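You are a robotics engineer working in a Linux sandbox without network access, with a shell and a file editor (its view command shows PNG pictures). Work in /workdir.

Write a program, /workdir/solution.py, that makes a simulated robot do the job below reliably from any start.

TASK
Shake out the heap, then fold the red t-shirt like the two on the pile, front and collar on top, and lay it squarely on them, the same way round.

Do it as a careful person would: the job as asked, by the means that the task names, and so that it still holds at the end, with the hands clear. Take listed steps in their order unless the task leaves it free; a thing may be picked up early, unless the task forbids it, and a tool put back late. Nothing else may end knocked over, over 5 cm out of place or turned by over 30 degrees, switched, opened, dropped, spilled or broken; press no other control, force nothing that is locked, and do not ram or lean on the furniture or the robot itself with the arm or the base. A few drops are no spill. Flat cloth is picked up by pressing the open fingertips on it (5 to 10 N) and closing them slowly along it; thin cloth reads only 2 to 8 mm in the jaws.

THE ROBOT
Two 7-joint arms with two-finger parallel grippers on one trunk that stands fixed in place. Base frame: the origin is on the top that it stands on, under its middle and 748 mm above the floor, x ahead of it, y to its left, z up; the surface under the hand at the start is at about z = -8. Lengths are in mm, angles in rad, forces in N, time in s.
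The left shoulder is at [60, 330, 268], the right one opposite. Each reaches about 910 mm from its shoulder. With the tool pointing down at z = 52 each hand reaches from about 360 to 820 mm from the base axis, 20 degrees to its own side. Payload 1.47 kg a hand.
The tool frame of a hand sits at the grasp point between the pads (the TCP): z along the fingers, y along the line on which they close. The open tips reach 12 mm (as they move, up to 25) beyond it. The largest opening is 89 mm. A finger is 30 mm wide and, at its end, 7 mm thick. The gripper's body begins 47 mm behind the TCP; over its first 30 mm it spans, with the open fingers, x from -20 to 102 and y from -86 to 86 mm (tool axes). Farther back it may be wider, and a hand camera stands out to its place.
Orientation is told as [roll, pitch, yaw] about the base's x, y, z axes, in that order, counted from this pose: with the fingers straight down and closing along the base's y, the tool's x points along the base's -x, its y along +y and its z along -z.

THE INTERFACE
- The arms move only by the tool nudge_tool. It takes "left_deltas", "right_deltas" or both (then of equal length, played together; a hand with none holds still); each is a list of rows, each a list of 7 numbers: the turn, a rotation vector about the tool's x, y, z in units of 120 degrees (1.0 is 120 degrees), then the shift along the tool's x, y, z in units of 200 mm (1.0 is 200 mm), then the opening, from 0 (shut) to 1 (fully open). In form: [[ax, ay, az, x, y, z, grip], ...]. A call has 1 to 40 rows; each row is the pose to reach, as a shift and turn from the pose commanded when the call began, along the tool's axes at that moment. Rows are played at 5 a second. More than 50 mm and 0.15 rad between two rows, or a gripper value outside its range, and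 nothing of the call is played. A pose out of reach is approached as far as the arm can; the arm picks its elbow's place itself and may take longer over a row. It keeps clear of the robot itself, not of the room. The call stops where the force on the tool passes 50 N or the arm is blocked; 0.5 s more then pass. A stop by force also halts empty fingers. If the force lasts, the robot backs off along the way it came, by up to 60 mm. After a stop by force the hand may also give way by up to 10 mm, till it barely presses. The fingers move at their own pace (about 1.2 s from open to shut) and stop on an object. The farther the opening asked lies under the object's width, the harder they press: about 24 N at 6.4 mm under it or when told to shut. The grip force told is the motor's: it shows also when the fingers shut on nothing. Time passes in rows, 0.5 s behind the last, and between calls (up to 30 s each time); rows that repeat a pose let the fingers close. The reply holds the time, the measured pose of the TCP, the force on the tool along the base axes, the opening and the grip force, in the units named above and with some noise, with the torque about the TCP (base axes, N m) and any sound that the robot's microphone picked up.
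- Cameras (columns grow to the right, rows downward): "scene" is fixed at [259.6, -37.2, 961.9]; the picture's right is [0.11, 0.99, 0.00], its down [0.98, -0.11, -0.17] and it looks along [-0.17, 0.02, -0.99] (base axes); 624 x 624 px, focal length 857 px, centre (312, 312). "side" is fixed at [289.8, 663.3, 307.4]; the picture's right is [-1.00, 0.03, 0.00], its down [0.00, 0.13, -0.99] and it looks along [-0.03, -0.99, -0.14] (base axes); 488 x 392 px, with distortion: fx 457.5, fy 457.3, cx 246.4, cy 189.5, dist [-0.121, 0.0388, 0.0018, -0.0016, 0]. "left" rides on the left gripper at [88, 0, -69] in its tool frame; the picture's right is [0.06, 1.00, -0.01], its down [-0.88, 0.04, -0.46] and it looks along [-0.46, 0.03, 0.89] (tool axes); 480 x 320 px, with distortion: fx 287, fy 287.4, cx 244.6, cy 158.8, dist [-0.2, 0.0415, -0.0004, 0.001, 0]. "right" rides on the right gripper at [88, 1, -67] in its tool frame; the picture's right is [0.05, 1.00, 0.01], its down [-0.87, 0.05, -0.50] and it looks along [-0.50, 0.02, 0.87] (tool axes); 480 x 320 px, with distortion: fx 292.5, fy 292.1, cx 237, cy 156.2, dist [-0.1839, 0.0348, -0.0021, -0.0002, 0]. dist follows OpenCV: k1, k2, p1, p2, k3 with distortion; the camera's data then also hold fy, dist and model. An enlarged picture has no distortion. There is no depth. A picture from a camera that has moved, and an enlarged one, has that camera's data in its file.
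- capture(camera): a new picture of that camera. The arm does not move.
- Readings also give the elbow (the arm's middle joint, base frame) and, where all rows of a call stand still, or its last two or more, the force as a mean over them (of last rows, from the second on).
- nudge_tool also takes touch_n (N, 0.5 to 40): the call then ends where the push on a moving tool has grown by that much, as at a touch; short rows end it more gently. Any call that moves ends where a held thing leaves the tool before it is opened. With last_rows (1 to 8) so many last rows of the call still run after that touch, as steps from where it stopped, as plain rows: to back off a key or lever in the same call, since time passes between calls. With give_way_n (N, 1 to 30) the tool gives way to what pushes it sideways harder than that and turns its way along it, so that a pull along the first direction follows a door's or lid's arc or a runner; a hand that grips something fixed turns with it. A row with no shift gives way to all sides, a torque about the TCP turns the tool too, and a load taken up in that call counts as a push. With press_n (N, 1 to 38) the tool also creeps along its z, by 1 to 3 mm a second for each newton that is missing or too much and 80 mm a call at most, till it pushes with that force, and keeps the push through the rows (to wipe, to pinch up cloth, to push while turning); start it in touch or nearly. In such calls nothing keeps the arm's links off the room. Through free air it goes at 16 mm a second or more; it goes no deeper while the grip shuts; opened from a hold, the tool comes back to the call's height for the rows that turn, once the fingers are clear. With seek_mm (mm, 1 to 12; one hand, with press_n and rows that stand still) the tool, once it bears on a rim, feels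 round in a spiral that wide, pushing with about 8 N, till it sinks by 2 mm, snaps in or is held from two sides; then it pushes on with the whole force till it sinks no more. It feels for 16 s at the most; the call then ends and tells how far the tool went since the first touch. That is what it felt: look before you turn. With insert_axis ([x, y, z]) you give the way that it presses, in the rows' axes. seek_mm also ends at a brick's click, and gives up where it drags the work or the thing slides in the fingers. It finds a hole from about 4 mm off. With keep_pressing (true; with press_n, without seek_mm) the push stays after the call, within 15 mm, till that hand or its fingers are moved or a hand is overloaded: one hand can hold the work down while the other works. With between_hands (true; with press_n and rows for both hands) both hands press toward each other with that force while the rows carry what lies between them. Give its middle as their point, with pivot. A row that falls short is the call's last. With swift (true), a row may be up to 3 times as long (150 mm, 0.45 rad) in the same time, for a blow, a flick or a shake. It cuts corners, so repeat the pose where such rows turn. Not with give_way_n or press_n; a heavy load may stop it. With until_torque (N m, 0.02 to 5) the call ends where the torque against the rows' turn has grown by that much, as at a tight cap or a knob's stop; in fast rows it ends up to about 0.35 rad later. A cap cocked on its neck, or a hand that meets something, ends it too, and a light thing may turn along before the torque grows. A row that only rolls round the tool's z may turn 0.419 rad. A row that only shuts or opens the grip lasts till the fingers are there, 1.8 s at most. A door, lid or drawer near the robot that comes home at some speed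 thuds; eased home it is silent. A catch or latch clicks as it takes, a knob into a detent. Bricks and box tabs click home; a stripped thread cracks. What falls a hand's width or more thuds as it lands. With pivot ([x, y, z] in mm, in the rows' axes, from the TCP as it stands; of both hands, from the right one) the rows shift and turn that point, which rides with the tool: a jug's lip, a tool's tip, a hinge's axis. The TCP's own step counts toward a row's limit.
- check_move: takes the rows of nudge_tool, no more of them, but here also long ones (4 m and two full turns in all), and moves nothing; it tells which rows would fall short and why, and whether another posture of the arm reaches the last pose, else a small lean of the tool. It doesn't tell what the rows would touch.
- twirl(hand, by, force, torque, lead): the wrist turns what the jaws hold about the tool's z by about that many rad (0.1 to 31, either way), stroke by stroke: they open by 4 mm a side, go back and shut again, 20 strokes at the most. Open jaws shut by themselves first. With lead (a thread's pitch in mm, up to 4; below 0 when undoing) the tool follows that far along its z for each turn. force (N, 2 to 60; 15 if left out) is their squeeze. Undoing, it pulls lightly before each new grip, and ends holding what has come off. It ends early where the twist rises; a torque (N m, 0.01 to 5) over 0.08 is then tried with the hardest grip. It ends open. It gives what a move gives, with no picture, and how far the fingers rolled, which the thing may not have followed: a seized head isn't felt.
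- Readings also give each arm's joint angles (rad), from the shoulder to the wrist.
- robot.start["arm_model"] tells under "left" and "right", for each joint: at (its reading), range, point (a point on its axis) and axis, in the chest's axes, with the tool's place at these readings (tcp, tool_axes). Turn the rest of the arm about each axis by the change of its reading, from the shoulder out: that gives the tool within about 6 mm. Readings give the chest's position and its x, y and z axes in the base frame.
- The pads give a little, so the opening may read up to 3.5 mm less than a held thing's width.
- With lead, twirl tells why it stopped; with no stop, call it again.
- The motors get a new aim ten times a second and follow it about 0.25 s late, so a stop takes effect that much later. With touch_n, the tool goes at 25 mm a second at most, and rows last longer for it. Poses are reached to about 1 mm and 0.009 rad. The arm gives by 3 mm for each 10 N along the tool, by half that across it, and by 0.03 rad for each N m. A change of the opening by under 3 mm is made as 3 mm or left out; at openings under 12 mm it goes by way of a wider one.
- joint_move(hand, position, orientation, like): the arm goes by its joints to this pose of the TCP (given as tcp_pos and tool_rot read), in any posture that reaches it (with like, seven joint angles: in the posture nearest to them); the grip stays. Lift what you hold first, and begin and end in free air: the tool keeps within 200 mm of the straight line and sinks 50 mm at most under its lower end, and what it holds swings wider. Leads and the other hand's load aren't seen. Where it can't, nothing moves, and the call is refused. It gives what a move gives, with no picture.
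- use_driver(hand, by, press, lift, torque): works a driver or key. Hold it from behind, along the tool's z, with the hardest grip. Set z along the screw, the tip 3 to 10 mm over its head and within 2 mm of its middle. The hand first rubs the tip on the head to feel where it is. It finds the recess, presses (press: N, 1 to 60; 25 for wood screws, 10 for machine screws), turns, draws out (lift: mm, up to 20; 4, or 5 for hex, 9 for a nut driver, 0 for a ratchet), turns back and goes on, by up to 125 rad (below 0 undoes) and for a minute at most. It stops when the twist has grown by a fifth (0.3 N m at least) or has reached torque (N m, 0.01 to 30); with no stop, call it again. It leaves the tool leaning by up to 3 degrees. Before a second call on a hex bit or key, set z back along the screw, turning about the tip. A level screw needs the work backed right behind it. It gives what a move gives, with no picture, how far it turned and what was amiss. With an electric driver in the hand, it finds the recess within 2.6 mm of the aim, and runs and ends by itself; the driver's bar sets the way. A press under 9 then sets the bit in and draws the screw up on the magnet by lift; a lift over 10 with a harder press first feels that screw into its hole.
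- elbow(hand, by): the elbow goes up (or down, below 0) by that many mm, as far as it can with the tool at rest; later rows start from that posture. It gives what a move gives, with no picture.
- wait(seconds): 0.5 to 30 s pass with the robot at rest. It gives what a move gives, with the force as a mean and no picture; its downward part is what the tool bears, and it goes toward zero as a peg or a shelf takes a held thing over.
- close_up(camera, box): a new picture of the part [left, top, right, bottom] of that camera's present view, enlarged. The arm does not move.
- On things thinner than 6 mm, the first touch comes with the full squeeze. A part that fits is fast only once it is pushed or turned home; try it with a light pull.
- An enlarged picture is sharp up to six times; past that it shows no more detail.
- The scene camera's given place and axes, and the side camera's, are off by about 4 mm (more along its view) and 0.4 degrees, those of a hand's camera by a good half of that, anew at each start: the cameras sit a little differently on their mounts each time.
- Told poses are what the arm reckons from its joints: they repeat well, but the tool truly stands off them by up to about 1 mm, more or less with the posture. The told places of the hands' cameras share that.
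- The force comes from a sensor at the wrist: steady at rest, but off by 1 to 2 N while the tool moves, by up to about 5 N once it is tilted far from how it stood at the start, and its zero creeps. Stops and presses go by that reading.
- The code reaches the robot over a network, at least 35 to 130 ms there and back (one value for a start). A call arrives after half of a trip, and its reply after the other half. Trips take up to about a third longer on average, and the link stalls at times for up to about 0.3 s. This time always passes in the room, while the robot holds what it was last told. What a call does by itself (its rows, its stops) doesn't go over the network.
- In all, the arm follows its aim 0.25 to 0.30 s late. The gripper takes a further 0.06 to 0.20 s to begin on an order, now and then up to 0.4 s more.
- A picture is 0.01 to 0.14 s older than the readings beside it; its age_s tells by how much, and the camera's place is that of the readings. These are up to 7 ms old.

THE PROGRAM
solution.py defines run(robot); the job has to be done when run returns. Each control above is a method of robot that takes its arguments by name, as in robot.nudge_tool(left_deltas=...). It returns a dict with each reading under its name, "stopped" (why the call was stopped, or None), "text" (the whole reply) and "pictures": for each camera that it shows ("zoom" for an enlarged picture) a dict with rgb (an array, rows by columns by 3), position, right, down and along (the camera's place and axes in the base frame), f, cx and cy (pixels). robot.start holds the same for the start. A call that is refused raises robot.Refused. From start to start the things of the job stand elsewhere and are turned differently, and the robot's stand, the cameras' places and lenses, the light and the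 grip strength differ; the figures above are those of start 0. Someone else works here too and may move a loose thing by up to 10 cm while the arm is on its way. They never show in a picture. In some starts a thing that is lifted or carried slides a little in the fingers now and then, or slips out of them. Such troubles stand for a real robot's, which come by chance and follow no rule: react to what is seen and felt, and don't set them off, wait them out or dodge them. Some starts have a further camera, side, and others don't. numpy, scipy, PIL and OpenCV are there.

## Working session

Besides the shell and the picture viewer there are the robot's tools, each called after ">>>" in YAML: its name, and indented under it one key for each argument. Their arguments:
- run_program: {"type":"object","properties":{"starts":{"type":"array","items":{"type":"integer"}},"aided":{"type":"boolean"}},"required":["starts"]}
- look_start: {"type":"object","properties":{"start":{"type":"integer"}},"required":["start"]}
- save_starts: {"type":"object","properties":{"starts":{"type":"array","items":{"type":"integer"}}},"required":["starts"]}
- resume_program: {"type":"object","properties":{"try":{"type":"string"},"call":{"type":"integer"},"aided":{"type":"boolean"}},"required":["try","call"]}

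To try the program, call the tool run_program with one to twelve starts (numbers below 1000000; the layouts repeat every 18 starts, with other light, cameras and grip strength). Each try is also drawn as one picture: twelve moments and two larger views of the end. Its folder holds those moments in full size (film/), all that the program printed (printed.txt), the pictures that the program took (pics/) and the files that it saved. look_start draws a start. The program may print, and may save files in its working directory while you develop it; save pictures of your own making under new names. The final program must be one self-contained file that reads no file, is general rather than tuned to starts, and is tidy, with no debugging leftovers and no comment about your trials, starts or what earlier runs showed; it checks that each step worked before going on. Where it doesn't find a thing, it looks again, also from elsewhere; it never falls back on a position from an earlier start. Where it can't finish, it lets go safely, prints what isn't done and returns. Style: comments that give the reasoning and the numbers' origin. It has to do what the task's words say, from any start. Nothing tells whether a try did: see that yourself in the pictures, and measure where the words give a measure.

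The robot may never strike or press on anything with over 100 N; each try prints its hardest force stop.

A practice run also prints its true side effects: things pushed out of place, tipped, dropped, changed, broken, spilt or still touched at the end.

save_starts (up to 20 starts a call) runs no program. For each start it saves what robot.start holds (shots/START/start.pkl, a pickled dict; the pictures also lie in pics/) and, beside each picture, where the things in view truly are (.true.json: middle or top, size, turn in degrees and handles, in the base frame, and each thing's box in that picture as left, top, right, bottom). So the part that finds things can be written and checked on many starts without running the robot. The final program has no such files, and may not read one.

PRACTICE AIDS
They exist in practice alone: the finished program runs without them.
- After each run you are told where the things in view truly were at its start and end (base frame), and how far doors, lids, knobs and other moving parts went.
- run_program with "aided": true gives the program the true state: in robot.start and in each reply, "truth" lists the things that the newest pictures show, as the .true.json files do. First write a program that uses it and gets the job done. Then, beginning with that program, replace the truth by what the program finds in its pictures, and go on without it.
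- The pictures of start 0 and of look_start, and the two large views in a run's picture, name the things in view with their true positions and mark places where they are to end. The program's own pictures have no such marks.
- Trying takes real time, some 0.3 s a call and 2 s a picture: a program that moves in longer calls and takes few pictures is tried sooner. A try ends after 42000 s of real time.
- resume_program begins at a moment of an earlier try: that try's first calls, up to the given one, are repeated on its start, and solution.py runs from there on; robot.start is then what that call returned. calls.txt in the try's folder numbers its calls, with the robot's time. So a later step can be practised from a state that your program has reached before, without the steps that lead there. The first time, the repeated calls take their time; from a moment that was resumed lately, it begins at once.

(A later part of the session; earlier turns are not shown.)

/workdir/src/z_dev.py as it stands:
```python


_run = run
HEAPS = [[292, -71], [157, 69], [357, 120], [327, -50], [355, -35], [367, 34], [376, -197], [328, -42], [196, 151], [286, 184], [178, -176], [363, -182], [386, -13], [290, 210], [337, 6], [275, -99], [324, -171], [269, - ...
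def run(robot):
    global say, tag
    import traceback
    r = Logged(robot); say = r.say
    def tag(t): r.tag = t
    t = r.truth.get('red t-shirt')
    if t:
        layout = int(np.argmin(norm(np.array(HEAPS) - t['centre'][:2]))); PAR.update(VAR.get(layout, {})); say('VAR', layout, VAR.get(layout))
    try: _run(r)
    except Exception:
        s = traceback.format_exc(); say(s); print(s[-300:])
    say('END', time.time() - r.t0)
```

```bash
cd /workdir && wc -l src/*.py && cat build.sh var.py
```

```text
   78 src/a_head.py
  366 src/b_see.py
  401 src/c_arm.py
  308 src/d_plan.py
  485 src/e_job.py
   16 src/z_dev.py
 1654 total
#!/bin/bash
# ./build.sh -> final ; ./build.sh dev [extra.py] -> with log
cd /workdir
(cat src/[a-e]_*.py; echo; echo 'def say(*a): pass'; echo 'tag = say') > parts.py
if [ "$1" = dev ]; then cat src/[a-e]_*.py $2 devlog.py src/z_dev.py > solution.py
else cat src/[a-e]_*.py | grep -v '#D$' > solution.py; fi
python3 -m py_compile solution.py && wc -l solution.py
VAR = {}
for ns, v in (((3, 8, 12), dict(carry_in=24, redo=1)), ((4, 1, 14), dict(carry_in=30, redo=1)), ((0, 2, 6), dict(carry_in=24, pat=1)), ((10, 11, 7), dict(carry_in=30, taut=4, pat=1))):
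    for n in ns: VAR[n] = v
```

```bash
cd /workdir && cat src/a_head.py src/b_see.py
```

```text
"""Shake out a heaped red t-shirt, fold it like those on the pile and lay it on them.

Lengths are in mm and angles in rad, in the base frame.
"""
import contextlib
import heapq
import itertools

import cv2
import numpy as np
from scipy import ndimage
from scipy.spatial.transform import Rotation

PI = np.pi
HANDS = ("left", "right")
SIDE = {"left": 1, "right": -1}
OTHER = {"left": "right", "right": "left"}
SHOULDER = {h: np.array([60.0, 330.0 * SIDE[h], 268.0]) for h in HANDS}
FULL_OPEN = 88.8
PAR = dict(hem_in=25, carry_in=30, taut=2, loops=9, bite=31, tilt=0.25, roll=4, redo=0, pat=0, tries=2)


class Setback(Exception):
    """A step did not work; the shirt has to be looked at anew."""


class Impossible(Exception):
    """The job cannot go on."""


# ---------------------------------------------------------------- plane geometry

def heading(angle):
    return np.stack([np.cos(angle), np.sin(angle)], -1)


def angle_of(v):
    return np.arctan2(v[..., 1], v[..., 0])


def left_of(v):
    return np.array([-v[1], v[0]])


def norm(v):
    return np.linalg.norm(v, axis=-1)


def unit(v):
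    return v / np.maximum(norm(v), 1e-9)[..., None]


def dot(a, b):
    return (a * b).sum(-1)


def distances(a, b):
    """From each of the points a to each of the points b."""
    pa, pb = a.reshape(-1, a.shape[-1]), b.reshape(-1, b.shape[-1])
    squares = dot(pa, pa)[:, None] + dot(pb, pb) - 2 * pa @ pb.T
    return np.sqrt(np.maximum(squares, 0)).reshape(a.shape[:-1] + b.shape[:-1])


def wrap(angle, period=2 * PI):
    return (angle + period / 2) % period - period / 2


def excess(value, scale):
    """A soft limit: nothing below zero, 1 at `scale`, growing as the square."""
    return (np.maximum(value, 0) / scale) ** 2


def limit(beyond, warning):
    """The cost of going `beyond` a limit: it sets in `warning` before it, is 3 at the limit and
    soars past it."""
    return 3 * excess(beyond + warning, warning) + excess(beyond, warning / 60)


# ---------------------------------------------------------------- pictures

def project(picture, points):
    """Pixel places (of pixel corners, as cx and cy are) of points in the base frame."""
    rays = points - picture["position"]
    depth = np.maximum(rays @ picture["along"], 1e-3)
    x, y = rays @ picture["right"] / depth, rays @ picture["down"] / depth
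    if "dist" in picture:
        k1, k2, p1, p2, k3 = picture["dist"]
        r2 = np.minimum(x * x + y * y, 2.5)      # the lens formula holds only inside the picture
        gain = 1 + r2 * (k1 + r2 * (k2 + r2 * k3))
        x, y = np.clip(x, -9, 9), np.clip(y, -9, 9)
        x, y = (x * gain + 2 * p1 * x * y + p2 * (r2 + 2 * x * x),
                y * gain + 2 * p2 * x * y + p1 * (r2 + 2 * y * y))
    return np.stack([picture["cx"] + picture["f"] * x, picture["cy"] + picture.get("fy", picture["f"]) * y], -1)


class Grid:
    """Cells of a level plane: rows run along `axis`, columns to the left of it."""

    def __init__(self, middle, half, cell=1.0, axis=(1.0, 0.0)):
        self.cell = cell
        self.axes = np.array([axis, left_of(axis)], float)
        half = np.broadcast_to(half, 2).astype(float)
        self.origin = np.asarray(middle, float) - half @ self.axes
        self.shape = tuple(int(n) + 1 for n in 2 * half / cell)

    def place(self, cells):
        return self.origin + (np.asarray(cells) * self.cell) @ self.axes

    def places(self):
        return self.place(np.stack(np.indices(self.shape), -1))

    def read(self, field, places, outside=0.0):
        cells = (places - self.origin) @ self.axes.T / self.cell
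        return ndimage.map_coordinates(field, np.moveaxis(cells, -1, 0), float, order=1, cval=outside)

    def view(self, picture, z):
        """The picture laid on the plane at height z, and which cells it covers."""
        pixels = project(picture, np.dstack([self.places(), np.full(self.shape, z)])).astype(np.float32) - 0.5
        rgb = cv2.remap(picture["rgb"].astype(np.float32), pixels, None, cv2.INTER_LINEAR, borderMode=cv2.BORDER_REPLICATE)
        size = np.array(picture["rgb"].shape[1::-1])
        return rgb, ((pixels > 1) & (pixels < size - 2)).all(-1)


def disc(radius):
    size = 2 * int(round(radius)) + 1
    return cv2.getStructuringElement(cv2.MORPH_ELLIPSE, (size, size))


def grow(mask, radius):
    return cv2.dilate(mask.astype(np.uint8), disc(radius)) > 0


def shrink(mask, radius):
    return cv2.erode(mask.astype(np.uint8), disc(radius)) > 0


def blur(field, sigma):
    return cv2.GaussianBlur(field.astype(np.float32), (0, 0), sigma)


def largest_part(mask):
    labels, count = ndimage.label(mask)
    return labels == 1 + np.bincount(labels.ravel())[1:].argmax() if count else mask


def hues(rgb):
    """Each colour's share of the sum: the same in light and shade. The 6 grey levels keep
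    near-black pixels neutral."""
    return (rgb + 6) / (rgb + 6).sum(-1, keepdims=True)


def redness(rgb):
    """Whatever the colour cast, wood and yellow cloth have their green about halfway between
    red and blue or above, and red cloth far below."""
    return hues(rgb) @ [1, -2, 1]


def yellowness(rgb):
    """Wood may have nearly the yellow cloth's hue, but is darker and paler."""
    return np.minimum(rgb[..., 0], 1.25 * rgb[..., 1]) - 1.25 * rgb[..., 2]


def red_cloth(rgb, seen, cell):
    """The largest patch of red cloth, or None."""
    rgb = blur(rgb, 1.0 / cell)
    hue, red = hues(rgb), redness(rgb) * seen
    core = largest_part(shrink(red > max(0.22, 0.65 * blur(red, 15 / cell).max()), 12 / cell))
    around = grow(core, 70 / cell) & ~grow(core, 30 / cell) & seen
    if core.sum() * cell ** 2 < 1500 or not around.any():
        return None
    cloth, ground = np.median(hue[core], 0), np.median(hue[around], 0)
    mask = ((hue - ground) @ (cloth - ground) > 0.5 * dot(cloth - ground, cloth - ground)) & seen
    # Leads and plugs are 12 mm thick at most: cut off what is that thin, but keep the corners.
    body = ndimage.binary_propagation(core, mask=grow(shrink(mask, 8 / cell), 8 / cell) | core)
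    return ndimage.binary_fill_holes(largest_part(mask & grow(body, 6 / cell)))


class Outline:
    """A patch of cloth as seen from above."""

    def __init__(self, grid, mask):
        self.grid, self.mask = grid, mask
        contour = max(cv2.findContours(mask.astype(np.uint8), cv2.RETR_EXTERNAL, cv2.CHAIN_APPROX_NONE)[0], key=len)
        self.edge = grid.place(contour[:, 0, ::-1])
        self.middle = grid.place(ndimage.center_of_mass(mask))
        self.area = mask.sum() * grid.cell ** 2

    def covers(self, places):
        return self.grid.read(self.mask.view(np.uint8), places) > 0.5

    def reach(self, starts, direction):
        """How far from each start, along the direction, the last of the cloth lies."""
        steps = np.arange(-100.0, 600.0)
        inside = self.covers(np.asarray(starts)[..., None, :] + steps[:, None] * direction)
        return np.where(inside, steps, steps[0]).max(-1) + 0.5


def fit_line(s, values):
    """Value at s = 0, slope and typical miss of a line through the points, outliers ignored."""
    i, j = np.triu_indices(len(s), max(1, len(s) // 3))
    slope = np.median((values[j] - values[i]) / (s[j] - s[i]))
    level = np.median(values - slope * s)
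    return level, slope, np.mean(abs(values - level - slope * s))


class Body:
    """A shirt, open or folded, whose lower end lies flat. `hem` is the middle of that end, `up`
    points to the collar and `across` to the left of that; corners[+1] and [-1] are the end's
    corners. The sides are taken to be straight for `straight` times the width."""

    def __init__(self, outline, hem, up, width, straight=0.5):
        self.outline = outline
        for _ in range(2):
            across = left_of(up)
            along = np.linspace(0.1, straight, 20) * width
            sides = {s: fit_line(along, outline.reach(hem + along[:, None] * up, s * across)) for s in (1, -1)}
            over = np.linspace(-0.43, 0.43, 30) * width
            end = fit_line(over, outline.reach(hem + over[:, None] * across, -up))
            self.corners = {s: hem + s * sides[s][0] * across - (end[0] + s * sides[s][0] * end[1]) * up for s in (1, -1)}
            hem = (self.corners[1] + self.corners[-1]) / 2
            width = sum(level + slope * along.mean() for level, slope, _ in sides.values())
            up = unit(up + (sides[1][1] - sides[-1][1]) / 2 * across)
        self.hem, self.up, self.across, self.width = hem, up, left_of(up), width
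        self.roughness = end[2] + sides[1][2] + sides[-1][2] + 20 * (abs(end[1]) + abs(sides[1][1] + sides[-1][1]))
        self.length = self.top(np.linspace(-0.25, 0.25, 41) * width).max()

    def at(self, along, over=0.0):
        return self.hem + np.multiply.outer(along, self.up) + np.multiply.outer(over, self.across)

    def top(self, over):
        return self.outline.reach(self.at(0.0, over), self.up)


def find_body(outline, least_width, most_width):
    """Find the hem as the end of the outline that best fills a rectangle, or give None."""
    places = outline.grid.place(np.argwhere(outline.mask[::4, ::4]) * 4)
    share = (4 * outline.grid.cell) ** 2
    found = []
    for angle in np.radians(np.arange(0, 360, 2)):
        up = heading(angle)
        along, over = places @ up, places @ left_of(up)
        depth = 0.6 * least_width       # well short of the sleeves
        end = along < along.min() + depth
        width = np.ptp(over[end]) + 4
        if least_width < width < most_width:
            hem = along.min() * up + (over[end].min() + over[end].max()) / 2 * left_of(up)
            found.append((end.sum() * share / (width * depth), hem, up, width))
    if not found:
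        return None
    fill, *guess = max(found, key=lambda item: item[0])
    if fill < 0.8:
        return None
    body = Body(outline, *guess)
    return body if body.roughness < 16 and body.width > least_width else None


def folded_body(outline, up, straight=0.8):
    """The Body of a shirt whose collar points roughly along `up` and whose sides are straight
    for that share of its length."""
    width = sum(outline.reach(outline.middle - 20 * up, s * left_of(up)) for s in (1, -1))
    back, ahead = (outline.reach(outline.middle, s * up) for s in (-1, 1))
    return Body(outline, outline.middle - back * up, up, width, straight * (back + ahead) / width)


def lies_flat(body):
    """An open t-shirt is 4/3 as long as wide. Its shoulders are level with each other and slope
    up to the collar's two peaks; a tuck spoils one of these."""
    peaks = np.array([body.top(s * np.linspace(0.06, 0.24, 19) * body.width).max() for s in (1, -1)])
    slopes = np.array([body.top(s * np.array([0.3, 0.4]) * body.width) for s in (1, -1)])
    return bool(body.roughness < 10 and peaks.min() > 1.28 * body.width and np.ptp(peaks) < 14
                and abs(slopes[0] - slopes[1]).max() < 25 and 12 < peaks.mean() - slopes[:, 1].mean() < 60)


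def overhang(body):
    """How far anything sticks out beyond a folded shirt's sides and lower end."""
    off = body.outline.edge - body.hem
    return max((abs(off @ body.across) - body.width / 2).max(), -(off @ body.up).min())


NECKLINE_SHOWS = 2.2        # grain and creases score up to 1.6, a neckline 3 or more


def neckline(picture, z, body):
    """How plainly the front's deep neckline shows, in percent of brightness, and how far off
    the middle. It is a dark half oval between the collar's peaks; the back has none."""
    grid = Grid(body.at(body.length), 130, axis=body.up)
    light = np.log(grid.view(picture, z)[0].sum(-1) + 20)
    cloth = shrink(body.outline.covers(grid.places()), 3)
    darkness = 100 * cloth * (blur(light * cloth, 8) / (blur(cloth, 8) + 1e-6) - blur(light, 2))
    arc = heading(np.linspace(PI - 1.1, PI + 1.1, 24))
    shapes = np.array(list(itertools.product(range(-25, 16, 2), range(-36, 37, 3), (48, 60), (46, 54, 62))))
    marks = grid.read(darkness, grid.place(130 + shapes[:, None, :2] + shapes[:, None, 2:] * arc))
    scores = np.sort(marks)[:, :16].mean(1)        # a crease darkens only a part of the arc
    return scores.max(), shapes[scores.argmax(), 1]


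def yellowest(grid, rgb, seen):
    """By how much the yellowest shirt-sized patch outdoes a ring round it, and where it is."""
    yellow = blur(yellowness(rgb) * seen, 10 / grid.cell)
    every = int(20 / grid.cell)
    around = ndimage.percentile_filter(yellow[::every, ::every], 85, footprint=disc(11) > np.pad(disc(8), 3))
    lead = blur(cv2.erode(yellow, disc(40 / grid.cell)), 30 / grid.cell) - cv2.resize(around, yellow.shape[::-1])
    return lead.max(), grid.place(np.unravel_index(lead.argmax(), lead.shape))


def find_pile(picture, z, near):
    """The folded yellow shirt about that place as a Body, or None."""
    for _ in range(2):      # the second round starts from the true middle
        grid = Grid(near, 230, 2.0)
        marks = np.array([cv2.GC_FGD, cv2.GC_PR_FGD, cv2.GC_PR_BGD, cv2.GC_BGD], np.uint8)[
            np.digitize(norm(grid.places() - near), [45, 85, 195])]
        cv2.grabCut(grid.view(picture, z)[0].astype(np.uint8), marks, None, None, None, 4, cv2.GC_INIT_WITH_MASK)
        mask = ndimage.binary_fill_holes(marks % 2 == 1)
        outline = Outline(grid, mask & grow(largest_part(shrink(mask, 10)), 16))
        near = outline.middle
    _, size, angle = cv2.minAreaRect(outline.edge.astype(np.float32))
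    if min(size) < 130 or max(size) > 300 or outline.area < 0.83 * size[0] * size[1]:
        return None
    bodies = [folded_body(outline, heading(np.radians(angle) + k * PI / 2)) for k in range(4)]
    pile = max(bodies, key=lambda body: neckline(picture, z, body)[0] - 0.3 * body.roughness)
    return pile if pile.roughness < 11 and neckline(picture, z, pile)[0] > NECKLINE_SHOWS else None


def matching_height(first, second, middle, heights):
    """The height at which two pictures of the cloth round `middle` agree best."""
    grid, scores = Grid(middle, 65), []
    for z in heights:
        a, b = (blur(grey, 1) - blur(grey, 8) for grey in (grid.view(p, z)[0].sum(-1) for p in (first, second)))
        scores.append(np.corrcoef(a.ravel(), b.ravel())[0, 1])
    return heights[np.argmax(scores)]


def drift(picture, z, outline, middle, half, tint):
    """How far the part of an outline round `middle` has been moved, as a hand's camera sees it
    from close by. It is zero unless another place fits its edge far better."""
    cell, span = 3.0, 37        # things get moved by 100 mm at most
    rgb, seen = Grid(middle, half + span * cell, cell).view(picture, z)
    seen &= ~grow(rgb.max(-1) < 0.5 * np.percentile(rgb.max(-1), 80), 2)      # the black fingers
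    if tint is not redness:
        seen &= ~grow(redness(rgb) > 0.3, 2)                                  # the shirt in them
    cloth = outline.covers(Grid(middle, half, cell).places())
    contrast, shown = 0.0, True
    for sign, band in ((1, shrink(cloth, 2) & ~shrink(cloth, 8)), (-1, grow(cloth, 8) & ~grow(cloth, 2))):
        total, count = (cv2.matchTemplate(field.astype(np.float32), band.astype(np.float32), cv2.TM_CCORR)
                        for field in (tint(rgb) * seen, seen))
        contrast, shown = contrast + sign * total / (count + 1), shown & (count > 0.3 * band.sum())
    best = np.unravel_index((contrast * shown).argmax(), shown.shape)
    moved = shown[span, span] and contrast[span, span] < 0.5 * contrast[best]
    return (np.array(best) - span) * cell * moved


# ---------------------------------------------------------------- the bench

def bare_wood(grid, rgb, seen):
    """Which cells are bare bench. Its grain runs roughly along the grid's rows."""
    colour = np.log(blur(rgb, 0.7) + 8)
    ahead = seen & (norm((grid.places() - (330, 0)) / (180, 400)) < 1)
    tint = blur(colour, 1.5) - np.median(colour[ahead], 0)
    shade = np.maximum(-tint.mean(-1), 0)       # dark corners of a picture are also greyer
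    wooden = seen & (np.ptp(tint, axis=-1) < 0.27 + 0.2 * shade) & (shade < 0.8) & (tint.mean(-1) < 0.35)
    # Leads are too thin to show their colour, but they interrupt the grain.
    odd = norm(colour - ndimage.median_filter(colour, (1, 13, 1)))
    noise = np.median(odd[ahead])
    thin = ndimage.binary_propagation(odd > 0.1 + 3 * noise, np.ones((3, 3)), odd > 0.04 + 2.5 * noise)
    labels, _ = ndimage.label(thin | ~wooden, np.ones((3, 3)))
    return shrink((labels == 0) | (np.bincount(labels.ravel())[labels] < 10), 1)


def far_edge(grid, views):
    """The bench's far edge as (normal, distance), from pairs of colours and bare cells: the
    first straight line across at which the wood ends or its colour steps."""
    def lines(ahead):
        strip = Grid(580 * ahead, (280, 260), 4.0, ahead).places()
        colours = [[grid.read(np.log(rgb[..., k] + 8), strip) for k in range(3)] for rgb, _ in views]
        return strip[:, 0] @ ahead, np.array(colours), np.array([[grid.read(1.0 * bare, strip)] for _, bare in views])

    ahead = max(heading(np.radians(np.arange(-20, 20.1, 0.5))),
                key=lambda way: (np.diff(lines(way)[1].mean(-1)[..., 48:118]) ** 2).sum())
    depths, colours, bare = lines(ahead)
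    colour = ((colours * bare).sum(-1) / (bare.sum(-1) + 1e-6)).mean(0).T
    share = bare.mean(-1).min((0, 1))
    for row in np.flatnonzero(depths > 480):
        usual = np.median(colour[row - 25:row - 3], 0)
        grain, change = abs((colour[row - 40:row - 3] - usual).mean(1)).max(), colour[row] - usual
        if share[row] < 0.5 * share[row - 5] or np.ptp(change) > 0.1 or abs(change.mean()) > 0.08 + grain:
            break
    return ahead, depths[row]


class Room:
    """What the arms and the shirt have to keep clear of. There may be a wall at the bench's far
    edge, and one right behind the robot's feet."""

    def __init__(self):
        self.grid = Grid((390, 0), (520, 900), 4.0)
        self.level = 0.0                                # the robot stands on the bench
        self.ahead, self.depth = heading(0.0), 560.0    # no farther than the hands are at first
        self.heights = self.margins = np.zeros(self.grid.shape)
        self.pile, self.pile_top = None, None

    def on_bench(self, places):
        return places @ self.ahead < self.depth

    def survey(self, pictures):
        grid, places = self.grid, self.grid.places()
        shown = [grid.view(picture, self.level) for picture in pictures]
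        views = [(rgb, bare_wood(grid, rgb, seen)) for rgb, seen in shown]
        self.ahead, self.depth = far_edge(grid, views[:2])
        free = np.any([bare for _, bare in views], 0)
        for rgb, seen in shown:
            shirt = red_cloth(rgb, seen & self.on_bench(places) & ndimage.binary_fill_holes(grow(free, 20)), grid.cell)
            if shirt is not None:
                free |= grow(shirt, 24 / grid.cell)     # with its shadow
        # Without depth, take a thing to be twice as high as it is wide, up to a chart's height.
        things = ~free & self.on_bench(places) & (places[..., 0] > 300)
        self.heights = cv2.dilate(np.minimum(270, 4 * grid.cell * ndimage.distance_transform_edt(things)), disc(10))
        feet = (norm(places) < 60) | (abs(abs(places) - (60, 330)).max(-1) < 72)
        self.margins = grid.cell * sum(sign * ndimage.distance_transform_edt(cells) for sign, cells in (
            (1, free & ~feet & self.on_bench(places)), (-1, ~free | feet | ~self.on_bench(places))))

    def set_pile(self, pile, top):
        self.pile, self.pile_top = pile, top
        self.heights = self.heights * (norm(self.grid.places() - pile.outline.middle) > 300)

    def off_pile(self, places):
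        pile = self.pile
        off = places - pile.at(pile.length / 2)
        beyond = abs(np.stack([off @ pile.up, off @ pile.across], -1)) - (pile.length / 2 + 5, pile.width / 2 + 8)
        return norm(np.maximum(beyond, 0)) + np.minimum(beyond.max(-1), 0)

    def margin(self, places):
        """How far each place lies inside the free part of the bench."""
        return np.minimum(self.grid.read(self.margins, places, -99), self.off_pile(places))

    def cost(self, balls, spare=0.0):
        depths = balls[..., :2] @ self.ahead
        ahead = (depths + BALL_RADII).max(-1) + spare + 5 - self.depth
        behind = -150 - (depths - BALL_RADII).min(-1)
        bottoms = (balls[..., 2] - BALL_RADII)[..., 3:]         # the fingers have to go low
        things = (self.grid.read(self.heights, balls[..., 3:, :2]) - bottoms).max(-1)
        floor = np.where(self.off_pile(balls[..., 3, :2]) < 20, self.pile_top + 12, self.level) if self.pile else self.level
        return limit(ahead, 30) + limit(behind, 30) + excess(things, 40) + limit(floor - bottoms[..., 0], 15)
```

```bash
cd /workdir && cat src/c_arm.py
```

```text
# ---------------------------------------------------------------- the arms' geometry
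# A pose is [x, y, z, yaw, lean_x, lean_y, opening]: x and y of the middle between the
# fingertips, z of their lowest corner, a yaw that is never wrapped (so that a straight line
# between two poses turns the wrist the allowed way round), and the way the wrist leans.

def tip_reach(opening):
    """How far the tips stand beyond the TCP: they swing on 55 mm links, from 12 mm when open
    to 25 mm when nearly shut."""
    return np.sqrt(55.0 ** 2 - (35.5 - (FULL_OPEN - opening) / 2) ** 2) - 30.0


def tool_axes(pose):
    flat = np.reshape(pose, (-1, 7))
    zero = np.zeros(len(flat))
    turn = (Rotation.from_rotvec(np.stack([-flat[:, 5], flat[:, 4], zero], 1))
            * Rotation.from_rotvec(np.stack([zero, zero, flat[:, 3]], 1)))
    return (turn.as_matrix() * [-1, 1, -1]).reshape(np.shape(pose)[:-1] + (3, 3))


def tcp_offset(pose, axes):
    """From a pose's x, y, z to its TCP. A tip is 7 mm thick, and about 24 mm of the finger's
    30 mm width are left between its bevels."""
    opening = pose[..., 6]
    offset = -tip_reach(opening)[..., None] * axes[..., 2]
    offset[..., 2] += 12 * abs(axes[..., 2, 0]) + (opening / 2 + 7) * abs(axes[..., 2, 1])
    return offset


def shifted(pose, by=(0, 0), up=0.0, opening=None):
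    pose = pose + [by[0], by[1], up, 0, 0, 0, 0]
    if opening is not None:
        pose[6] = opening
    return pose


def resting(hand, bearing):
    """A pose in the middle of all the joints' ranges, at that bearing from the shoulder."""
    return np.array([*(SHOULDER[hand][:2] + 320 * heading(bearing)), 380, PI + bearing, 0, 0, FULL_OPEN])


PARKED = {hand: resting(hand, 0.75 * SIDE[hand]) for hand in HANDS}     # out of the other's view

# Links as in robot.start["arm_model"]: shoulder to elbow, elbow to wrist, the wrist's sideways
# step, and from there to the TCP. The elbow is set off, so that the axes of upper arm and
# forearm make these angles with their chords.
UPPER_ARM, FOREARM, WRIST_STEP, HAND_LENGTH = 297.7, 351.2, 76.0, 247.0
UPPER_SKEW, FOREARM_SKEW = 0.177, 0.222

# Balls that cover fingers, knuckles (2), camera, gripper (2), flange, wrist, forearm (3), elbow
# and upper arm, with 10 mm or so to spare. Only the first nine can meet the robot's trunk.
BALL_RADII = np.array([24, 40, 40, 30, 52, 48, 52, 58, 58, 60, 64, 72, 72.0])
OUTER_BALLS = 9
# x, y, z, radius of the space that the controller keeps clear: round both arms' columns, and
# round the mast between them, which leans backwards.
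TRUNK_BALLS = np.array([[60, y, z, 97] for y in (330, -330) for z in (20, 80, 140, 200, 268)]
                       + [[10, 0, 50, 62], [60, 0, 55, 35]]
                       + [[-0.2 * z, 0, z, 37] for z in range(130, 900, 60)], float)


def arm_balls(hand, elbow, forearm, wrist, tcp, x, y, z):
    return np.stack([tcp, tcp - 65 * z + 32 * y, tcp - 65 * z - 32 * y, tcp + 88 * x - 69 * z,
                     tcp - 125 * z - 8 * x, tcp - 185 * z, tcp - HAND_LENGTH * z, wrist, wrist - 90 * forearm,
                     wrist - 180 * forearm, wrist - 270 * forearm, elbow, (elbow + SHOULDER[hand]) / 2], -2)


def arm_shape(hand, poses):
    """The arm's balls and joint angles with the elbow up, and a cost for nearing its limits."""
    axes = tool_axes(poses)
    x, y, z = axes[..., 0], axes[..., 1], axes[..., 2]
    tcp = poses[..., :3] + tcp_offset(poses, axes)
    flange = tcp - HAND_LENGTH * z
    shoulder = SHOULDER[hand]
    step = unit((flange - shoulder) * [1, 1, 0]) + [0, 0, 1]
    for _ in range(3):      # the wrist's step lies in the plane of forearm and tool
        step = unit(step - dot(step, z)[..., None] * z)
        wrist = flange - WRIST_STEP * step
        stretch, line = norm(wrist - shoulder), unit(wrist - shoulder)
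        outward = unit(line * [1, 1, 0])
        hinge = np.cross([0, 0, 1], outward)
        along = np.clip((stretch ** 2 + UPPER_ARM ** 2 - FOREARM ** 2) / (2 * stretch), -UPPER_ARM, UPPER_ARM)
        elbow = shoulder + along[..., None] * line + np.sqrt(UPPER_ARM ** 2 - along ** 2)[..., None] * np.cross(line, hinge)
        chord = unit(wrist - elbow)
        forearm = np.cos(FOREARM_SKEW) * chord + np.sin(FOREARM_SKEW) * np.cross(hinge, chord)
        step = forearm + 0.2 * step
    step = unit(flange - wrist)
    nominal = poses[..., 3] - angle_of(flange - shoulder) - PI
    roll = nominal + wrap(np.arctan2(dot(y, step), dot(x, step)) - nominal)
    upper, fore = (np.arctan2(dot(v, outward), v[..., 2]) for v in (elbow - shoulder, forearm))
    bend = np.cross(step, z)
    twist = np.arctan2(dot(np.cross(hinge, bend), forearm), dot(hinge, bend))
    mirror = -SIDE[hand]
    joints = np.stack([mirror * angle_of(outward), upper - UPPER_SKEW, 0 * upper, fore - upper + UPPER_SKEW,
                       mirror * twist, np.arctan2(dot(forearm, step), dot(forearm, z)), -mirror * roll], -1)
    balls = arm_balls(hand, elbow, forearm, wrist, tcp, x, y, z)
    gaps = distances(balls[..., :OUTER_BALLS, :], TRUNK_BALLS[:, :3]) - TRUNK_BALLS[:, 3]
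    gap = (gaps.min(-1) - BALL_RADII[:OUTER_BALLS]).min(-1)
    cost = (limit(stretch - 636, 40)                        # the arm is straight at 649
            + limit(170 - stretch, 90)                      # and folded up tight at 145
            + limit(100 - dot(wrist - shoulder, outward), 140)      # the shoulder's singular pose
            + limit(abs(roll) - 2.95, 0.5)                  # the last joint ends at 3.05
            + limit(abs(twist) - 1.9, 0.8)
            + limit(5 - gap, 35))
    return balls, joints, cost


def arms_gap(a, b):
    """The clearance between each of one arm's shapes and each of the other's."""
    return ((distances(a, b) - BALL_RADII).min(3) - BALL_RADII[:, None]).min(1)


class Choices:
    """The best few of the poses among which one hand may choose at one moment."""

    def __init__(self, hand, poses, cost, room, spare=0.0):
        balls, _, strain = arm_shape(hand, poses)
        cost = cost + strain + room.cost(balls, spare)
        best = np.argsort(cost)[:26]
        self.poses, self.balls, self.cost, self.spare = poses[best], balls[best], cost[best], spare

    def beside(self, right):
        """The cost of each pairing of these, the left hand's, with the right hand's. Hands that
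        have passed each other leave the elbows no leeway, however they lean."""
        return (self.cost[:, None] + right.cost + limit(self.spare - arms_gap(self.balls, right.balls), 35)
                + excess(right.poses[:, 1] - self.poses[:, [1]] - 10, 9))


# Leans as (sideways, along the jaw): where the fingertips press on the cloth both have to touch,
# so there the hand may only lean sideways.
PRESSING_LEANS = np.outer(np.linspace(-0.45, 0.45, 7), [1, 0])
FREE_LEANS = np.array([lean for lean in itertools.product(np.linspace(-1.05, 1.05, 15), np.linspace(-1, 1, 9))
                       if np.hypot(*lean) < 1.2])


class Station:
    """A place that the fingertips pass. `jaw` is the direction in which they close, give or
    take half a turn. Where they let go, the hand should lean by `lean`."""

    def __init__(self, xy, z, jaw, opening=0.0, lean=None, pressing=False, tilt=0.0):
        self.pose = np.array([xy[0], xy[1], z, jaw - PI / 2, 0, 0, opening], float)
        leans = PRESSING_LEANS + (0, tilt) if pressing else FREE_LEANS
        self.leans = leans @ heading(np.array([jaw - PI / 2, jaw]))
        self.cost = ((leans / (0.3 if pressing else 0.8)) ** 2).sum(1)
        if lean is not None:
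            self.cost += ((leans[:, 1] - lean @ heading(jaw)) / 0.4) ** 2

    def choices(self, hand, turn, room):
        poses = np.tile(self.pose, (len(self.leans), 1))
        poses[:, 3] += turn
        poses[:, 4:6] = self.leans
        return Choices(hand, poses, self.cost, room)


def change_cost(old, new):
    """Leaning along the jaw only bends held cloth, but a change of the sideways lean wrings it."""
    before, after = (dot(poses[:, 4:6], heading(poses[:, 3])) for poses in (old, new))
    return 1.5 * distances(old[:, 4:6], new[:, 4:6]) ** 2 + 7 * abs(before[:, None] - after)


def smoothest(left, right):
    """The cheapest way through two hands' lists of Choices, changes of lean counted in."""
    total, trail, last = 0.0, [], None
    for pair in zip(left, right):
        if last:
            a, b = (change_cost(old.poses, new.poses) for old, new in zip(last, pair))
            first = total[:, None, :] + a[:, :, None]
            second = first.min(0)[:, :, None] + b
            trail.append((first.argmin(0), second.argmin(1)))
            total = second.min(1)
        total, last = total + pair[0].beside(pair[1]), pair
    picks = [np.unravel_index(total.argmin(), total.shape)]
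    for from_left, from_right in reversed(trail):
        i, j = picks[0]
        picks.insert(0, (from_left[i, from_right[i, j]], from_right[i, j]))
    return total.min(), {hand: np.array([choices.poses[pick[k]] for choices, pick in zip(track, picks)])
                         for k, (hand, track) in enumerate(zip(HANDS, (left, right)))}


AWKWARD, UNSAFE = 120, 450      # costs of a plan that goes up to some limits, and beyond them


def plan_tracks(tracks, room, begun=None):
    """Share two lists of Stations out between the hands. For each way of doing so, and each way
    round that the jaws can face, find the leans that keep the arms in range and clear. Once a
    plan is `begun`, only its way is left. Yields (cost, {hand: poses}), best first."""
    ways = {}
    for (index, track), hand in itertools.product(enumerate(tracks), HANDS):
        middle = np.mean([s.pose[3] - angle_of(s.pose[:3] - SHOULDER[hand]) - PI for s in track])
        first = wrap(middle, PI) - middle
        turns = [first, first - PI * np.sign(first + middle)]
        if begun:
            change = begun[hand][0] - track[0].pose
            turns = [change[3]] if norm(change[:2]) < 1 else []
        ways[index, hand] = [[s.choices(hand, turn, room) for s in track] for turn in turns]
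    # What the hands cost singly is a lower bound, so most pairings never need working out.
    queue = [(sum(c.cost[0] for c in left + right), (left, right)) for index in (0, 1)
             for left in ways[index, "left"] for right in ways[1 - index, "right"]]
    while queue:
        cost, way = queue.pop(np.argmin([cost for cost, _ in queue]))
        if isinstance(way, dict):
            yield cost, way
        else:
            queue.append(smoothest(*way))


def stand_off(poses, room, up):
    """Poses above these, in air free enough for the joints to take their own way from there."""
    offsets = [np.zeros(2)] + [size * heading(k * PI / 4) for size in (40, 80) for k in range(8)]
    left, right = (Choices(hand, np.array([shifted(poses[hand], by, up) for by in offsets]),
                           norm(np.array(offsets)) / 200, room, spare=50) for hand in HANDS)
    table = left.beside(right)
    i, j = np.unravel_index(table.argmin(), table.shape)
    return {"left": left.poses[i], "right": right.poses[j]}


# ---------------------------------------------------------------- moving

class Arms:
    """Moves the hands through poses. Rows count from the pose last commanded, so that pose is
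    kept here and drawn towards the readings whenever the hand bears no load."""

    def __init__(self, robot, room):
        self.robot, self.room = robot, room
        self.reading = robot.start
        self.pose = {h: self.measured(h, robot.start[h + "_gripper_width"]) for h in HANDS}
        self.trail = []         # the pairs of poses passed since the last pinch

    def measured(self, hand, opening):
        tcp = np.array(self.reading[hand + "_tcp_pos"], float)
        turn = Rotation.from_euler("xyz", self.reading[hand + "_tool_rot"])
        up = turn.apply([0, 0, 1])
        lean = up[:2] / np.sinc(np.arccos(min(1.0, up[2])) / PI)
        yaw = angle_of((Rotation.from_rotvec([lean[1], -lean[0], 0]) * turn).apply([1, 0, 0]))
        # The last joint reads 0 with the camera facing away from the shoulder.
        near = (angle_of(tcp + HAND_LENGTH * up - SHOULDER[hand]) + PI
                + SIDE[hand] * self.reading[hand + "_joint angles"][6])
        pose = np.array([0, 0, 0, near + wrap(yaw - near), lean[0], lean[1], min(opening, FULL_OPEN)])
        pose[:3] = tcp - tcp_offset(pose, tool_axes(pose))
        return pose

    def width(self, hand):
        return self.reading[hand + "_gripper_width"]

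    def force(self, hand):
        return np.array(self.reading[hand + "_force"], float)

    def rows(self, paths):
        rows = {}
        for hand, path in paths.items():
            poses = np.array([self.pose[hand], *path])
            axes = tool_axes(poses)
            tcp = poses[:, :3] + tcp_offset(poses, axes)
            turns = Rotation.from_matrix(axes[0].T @ axes[1:]).as_rotvec() / np.radians(120)
            grips = np.clip(poses[1:, 6:] / FULL_OPEN, 0, 1)
            rows[hand + "_deltas"] = np.hstack([turns, (tcp[1:] - tcp[0]) @ axes[0] / 200, grips]).tolist()
        return rows

    def can(self, paths):
        try:
            return "would fall short" not in self.robot.check_move(**self.rows(paths))["text"]
        except self.robot.Refused:
            return False

    def play(self, paths, **options):
        """One call, a row for each pose. Tells whether the hands got to the last one."""
        self.reading = self.robot.nudge_tool(**self.rows(paths), **options)
        arrived = not self.reading["stopped"]
        for hand, path in paths.items():
            seen = self.measured(hand, path[-1][6])
            error = seen - path[-1]
            error[3] = wrap(error[3])
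            if "press_n" in options:
                self.pose[hand] = shifted(seen, up=-0.3 * options["press_n"])    # it gives 0.3 mm/N
            elif self.reading["stopped"] or norm(error[:3]) > 8 or norm(error[3:6]) > 0.07:
                self.pose[hand] = seen
                arrived = False
            else:
                self.pose[hand] = seen - error * (0.7 if norm(self.force(hand)) < 2 else 1.0)
        return arrived

    def move(self, paths, stride=45.0):
        """Go through the poses on straight lines, `stride` mm to a row (one figure, or one for
        each leg). A row that falls short ends its call, so the rest is then tried again."""
        legs = len(next(iter(paths.values())))
        rows, at = {hand: [] for hand in paths}, {hand: self.pose[hand] for hand in paths}
        for leg, pace in enumerate(np.broadcast_to(stride, legs)):
            change = {hand: paths[hand][leg] - at[hand] for hand in paths}
            count = int(np.ceil(max(max(1, norm(c[:3]) / pace, np.hypot(c[3], norm(c[4:6])) / 0.12)
                                    for c in change.values())))
            for hand in paths:
                rows[hand] += [at[hand] + change[hand] * k / count for k in range(1, count + 1)]
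                at[hand] = paths[hand][leg]
        misses = 0
        while rows[hand]:
            count, lagging = self.safe_rows({h: rows[h][:40] for h in paths})
            part = {h: rows[h][:count] for h in paths}
            stuck = False
            if not self.play(part, swift=misses > 0):
                off = sum(norm((np.array(part[h]) - self.pose[h]) * [1, 1, 1, 200, 200, 200, 0]) for h in paths)
                count, misses = off.argmin() + 1, misses + 1
                stuck = bool(self.reading["stopped"] or off.min() > 45 or misses > 8)
            self.trail += [{**self.pose, **{h: part[h][k] for h in paths}} for k in range(count - stuck)]
            if stuck:
                raise Setback(self.reading["stopped"] or "an arm fell short")
            if lagging:
                with contextlib.suppress(self.robot.Refused):
                    self.reading = self.robot.elbow(hand=lagging, by=150)
            rows = {h: rows[h][count:] for h in paths}

    def safe_rows(self, paths):
        """The controller moves the joints as little as it can, so an elbow lags behind and sinks
        to one side. Gives how many rows can run before that brings it near the wall or the other
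        arm, and whose elbow has then to be raised."""
        joints = {hand: np.array(self.reading[hand + "_joint angles"]) for hand in HANDS}
        for count, poses in enumerate(zip(*paths.values()), 1):
            for hand, pose in zip(paths, poses):
                joints[hand] = self.step_joints(hand, joints[hand], pose)
            real = {hand: self.balls(hand, joints[hand][None]) for hand in HANDS}
            ideal = {**real, **{hand: arm_shape(hand, pose[None])[0] for hand, pose in zip(paths, poses)}}
            lags = {hand: norm(real[hand] - ideal[hand]).max() for hand in HANDS}
            if count > 1 and max(lags.values()) > 30 and self.hazard(**real) > self.hazard(**ideal) + 5:
                return count, max(lags, key=lags.get)
        return count, None

    def hazard(self, left, right):
        return self.room.cost(np.concatenate([left, right])).max() + limit(-arms_gap(left, right).min(), 35)

    def step_joints(self, hand, joints, pose):
        goal = tool_axes(pose)
        for _ in range(2):
            (points,), (axes,) = self.links(hand, joints[None])
            jacobian = np.hstack([np.cross(axes[:7], points[7] - points[:7]) / 1000, axes[:7]]).T
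            error = np.r_[(pose[:3] + tcp_offset(pose, goal) - points[7]) / 1000,
                          Rotation.from_matrix(goal @ axes[7:]).as_rotvec()]
            joints = joints + np.linalg.pinv(jacobian, 0.002) @ error
        return joints

    def open_wide(self):
        """Open fingers hide the least from a hand's camera."""
        if min(pose[6] for pose in self.pose.values()) < FULL_OPEN - 3:
            self.move({hand: [shifted(pose, opening=FULL_OPEN)] for hand, pose in self.pose.items()})

    def links(self, hand, postures):
        """For each posture, points on the joints' axes and the TCP; those axes and the tool's."""
        model = self.robot.start["arm_model"][hand]
        angles = postures - model["at"]
        points = np.tile(np.array([*model["point"], model["tcp"]]) + [0, 0, SHOULDER[hand][2]], (len(angles), 1, 1))
        axes = np.tile(np.array([*model["axis"], *model["tool_axes"]], float), (len(angles), 1, 1))
        for k in range(7):
            turn = Rotation.from_rotvec(-axes[:, k] * angles[:, [k]]).as_matrix()
            points[:, k + 1:] = (points[:, k + 1:] - points[:, [k]]) @ turn + points[:, [k]]
            axes[:, k + 1:] = axes[:, k + 1:] @ turn
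        return points, axes

    def balls(self, hand, postures):
        points, axes = self.links(hand, postures)
        return arm_balls(hand, points[:, 3], -SIDE[hand] * axes[:, 4], points[:, 5], points[:, 7],
                         axes[:, 7], axes[:, 8], axes[:, 9])

    def routes(self, hand, pose):
        """(cost, poses) by which the joints can get there, best first. Their way bulges, so a
        stretched or folded arm may have to take a middling posture before it swings round."""
        now, other = (np.array(self.reading[h + "_joint angles"]) for h in (hand, OTHER[hand]))
        obstacle = self.balls(OTHER[hand], other[None])
        bearings = np.clip(-SIDE[hand] * np.array([now[0] + now[2], arm_shape(hand, pose)[1][0], 0]), -1, 1)
        vias = [shifted(resting(hand, bearing), opening=pose[6]) for bearing in bearings]
        routes = []
        for poses in [[pose], [*vias[:2], pose]] + [[via, pose] for via in vias]:
            joints = [now] + [arm_shape(hand, p)[1] for p in poses]
            balls = self.balls(hand, np.concatenate([np.linspace(a, b, 12) for a, b in zip(joints, joints[1:])]))
            routes.append((self.hazard(balls, obstacle) + 3 * len(poses), poses))
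        return sorted(routes, key=lambda item: item[0])

    def swing(self, hand, pose):
        """One move by the joints. Tells whether the controller found a way."""
        axes, joints = tool_axes(pose), arm_shape(hand, pose)[1]
        if abs(joints - self.reading[hand + "_joint angles"]).max() < 0.02:
            return True
        try:
            self.reading = self.robot.joint_move(
                hand=hand, position=(pose[:3] + tcp_offset(pose, axes)).tolist(), like=joints.tolist(),
                orientation=Rotation.from_matrix(axes * [-1, 1, -1]).as_euler("xyz").tolist())
        except self.robot.Refused:
            return False
        self.pose[hand] = self.measured(hand, pose[6])
        if self.reading["stopped"]:
            raise Setback(self.reading["stopped"])
        return True

    def reach(self, goals):
        """Go through free air by the joints, which also puts the elbows up, as the plans expect."""
        goals = {hand: shifted(pose, opening=self.pose[hand][6]) for hand, pose in goals.items()}
        while goals:
            routes = {hand: self.routes(hand, pose) for hand, pose in goals.items()}
            hand = min(goals, key=lambda h: routes[h][0][0])
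            say('   route', hand, [round(c) for c, _ in routes[hand]])  #D
            sound = [poses for cost, poses in routes[hand] if cost < routes[hand][0][0] + AWKWARD]
            if not any(all(self.swing(hand, pose) for pose in poses) for poses in sound):
                self.move({hand: [goals[hand]]})
            del goals[hand]
```

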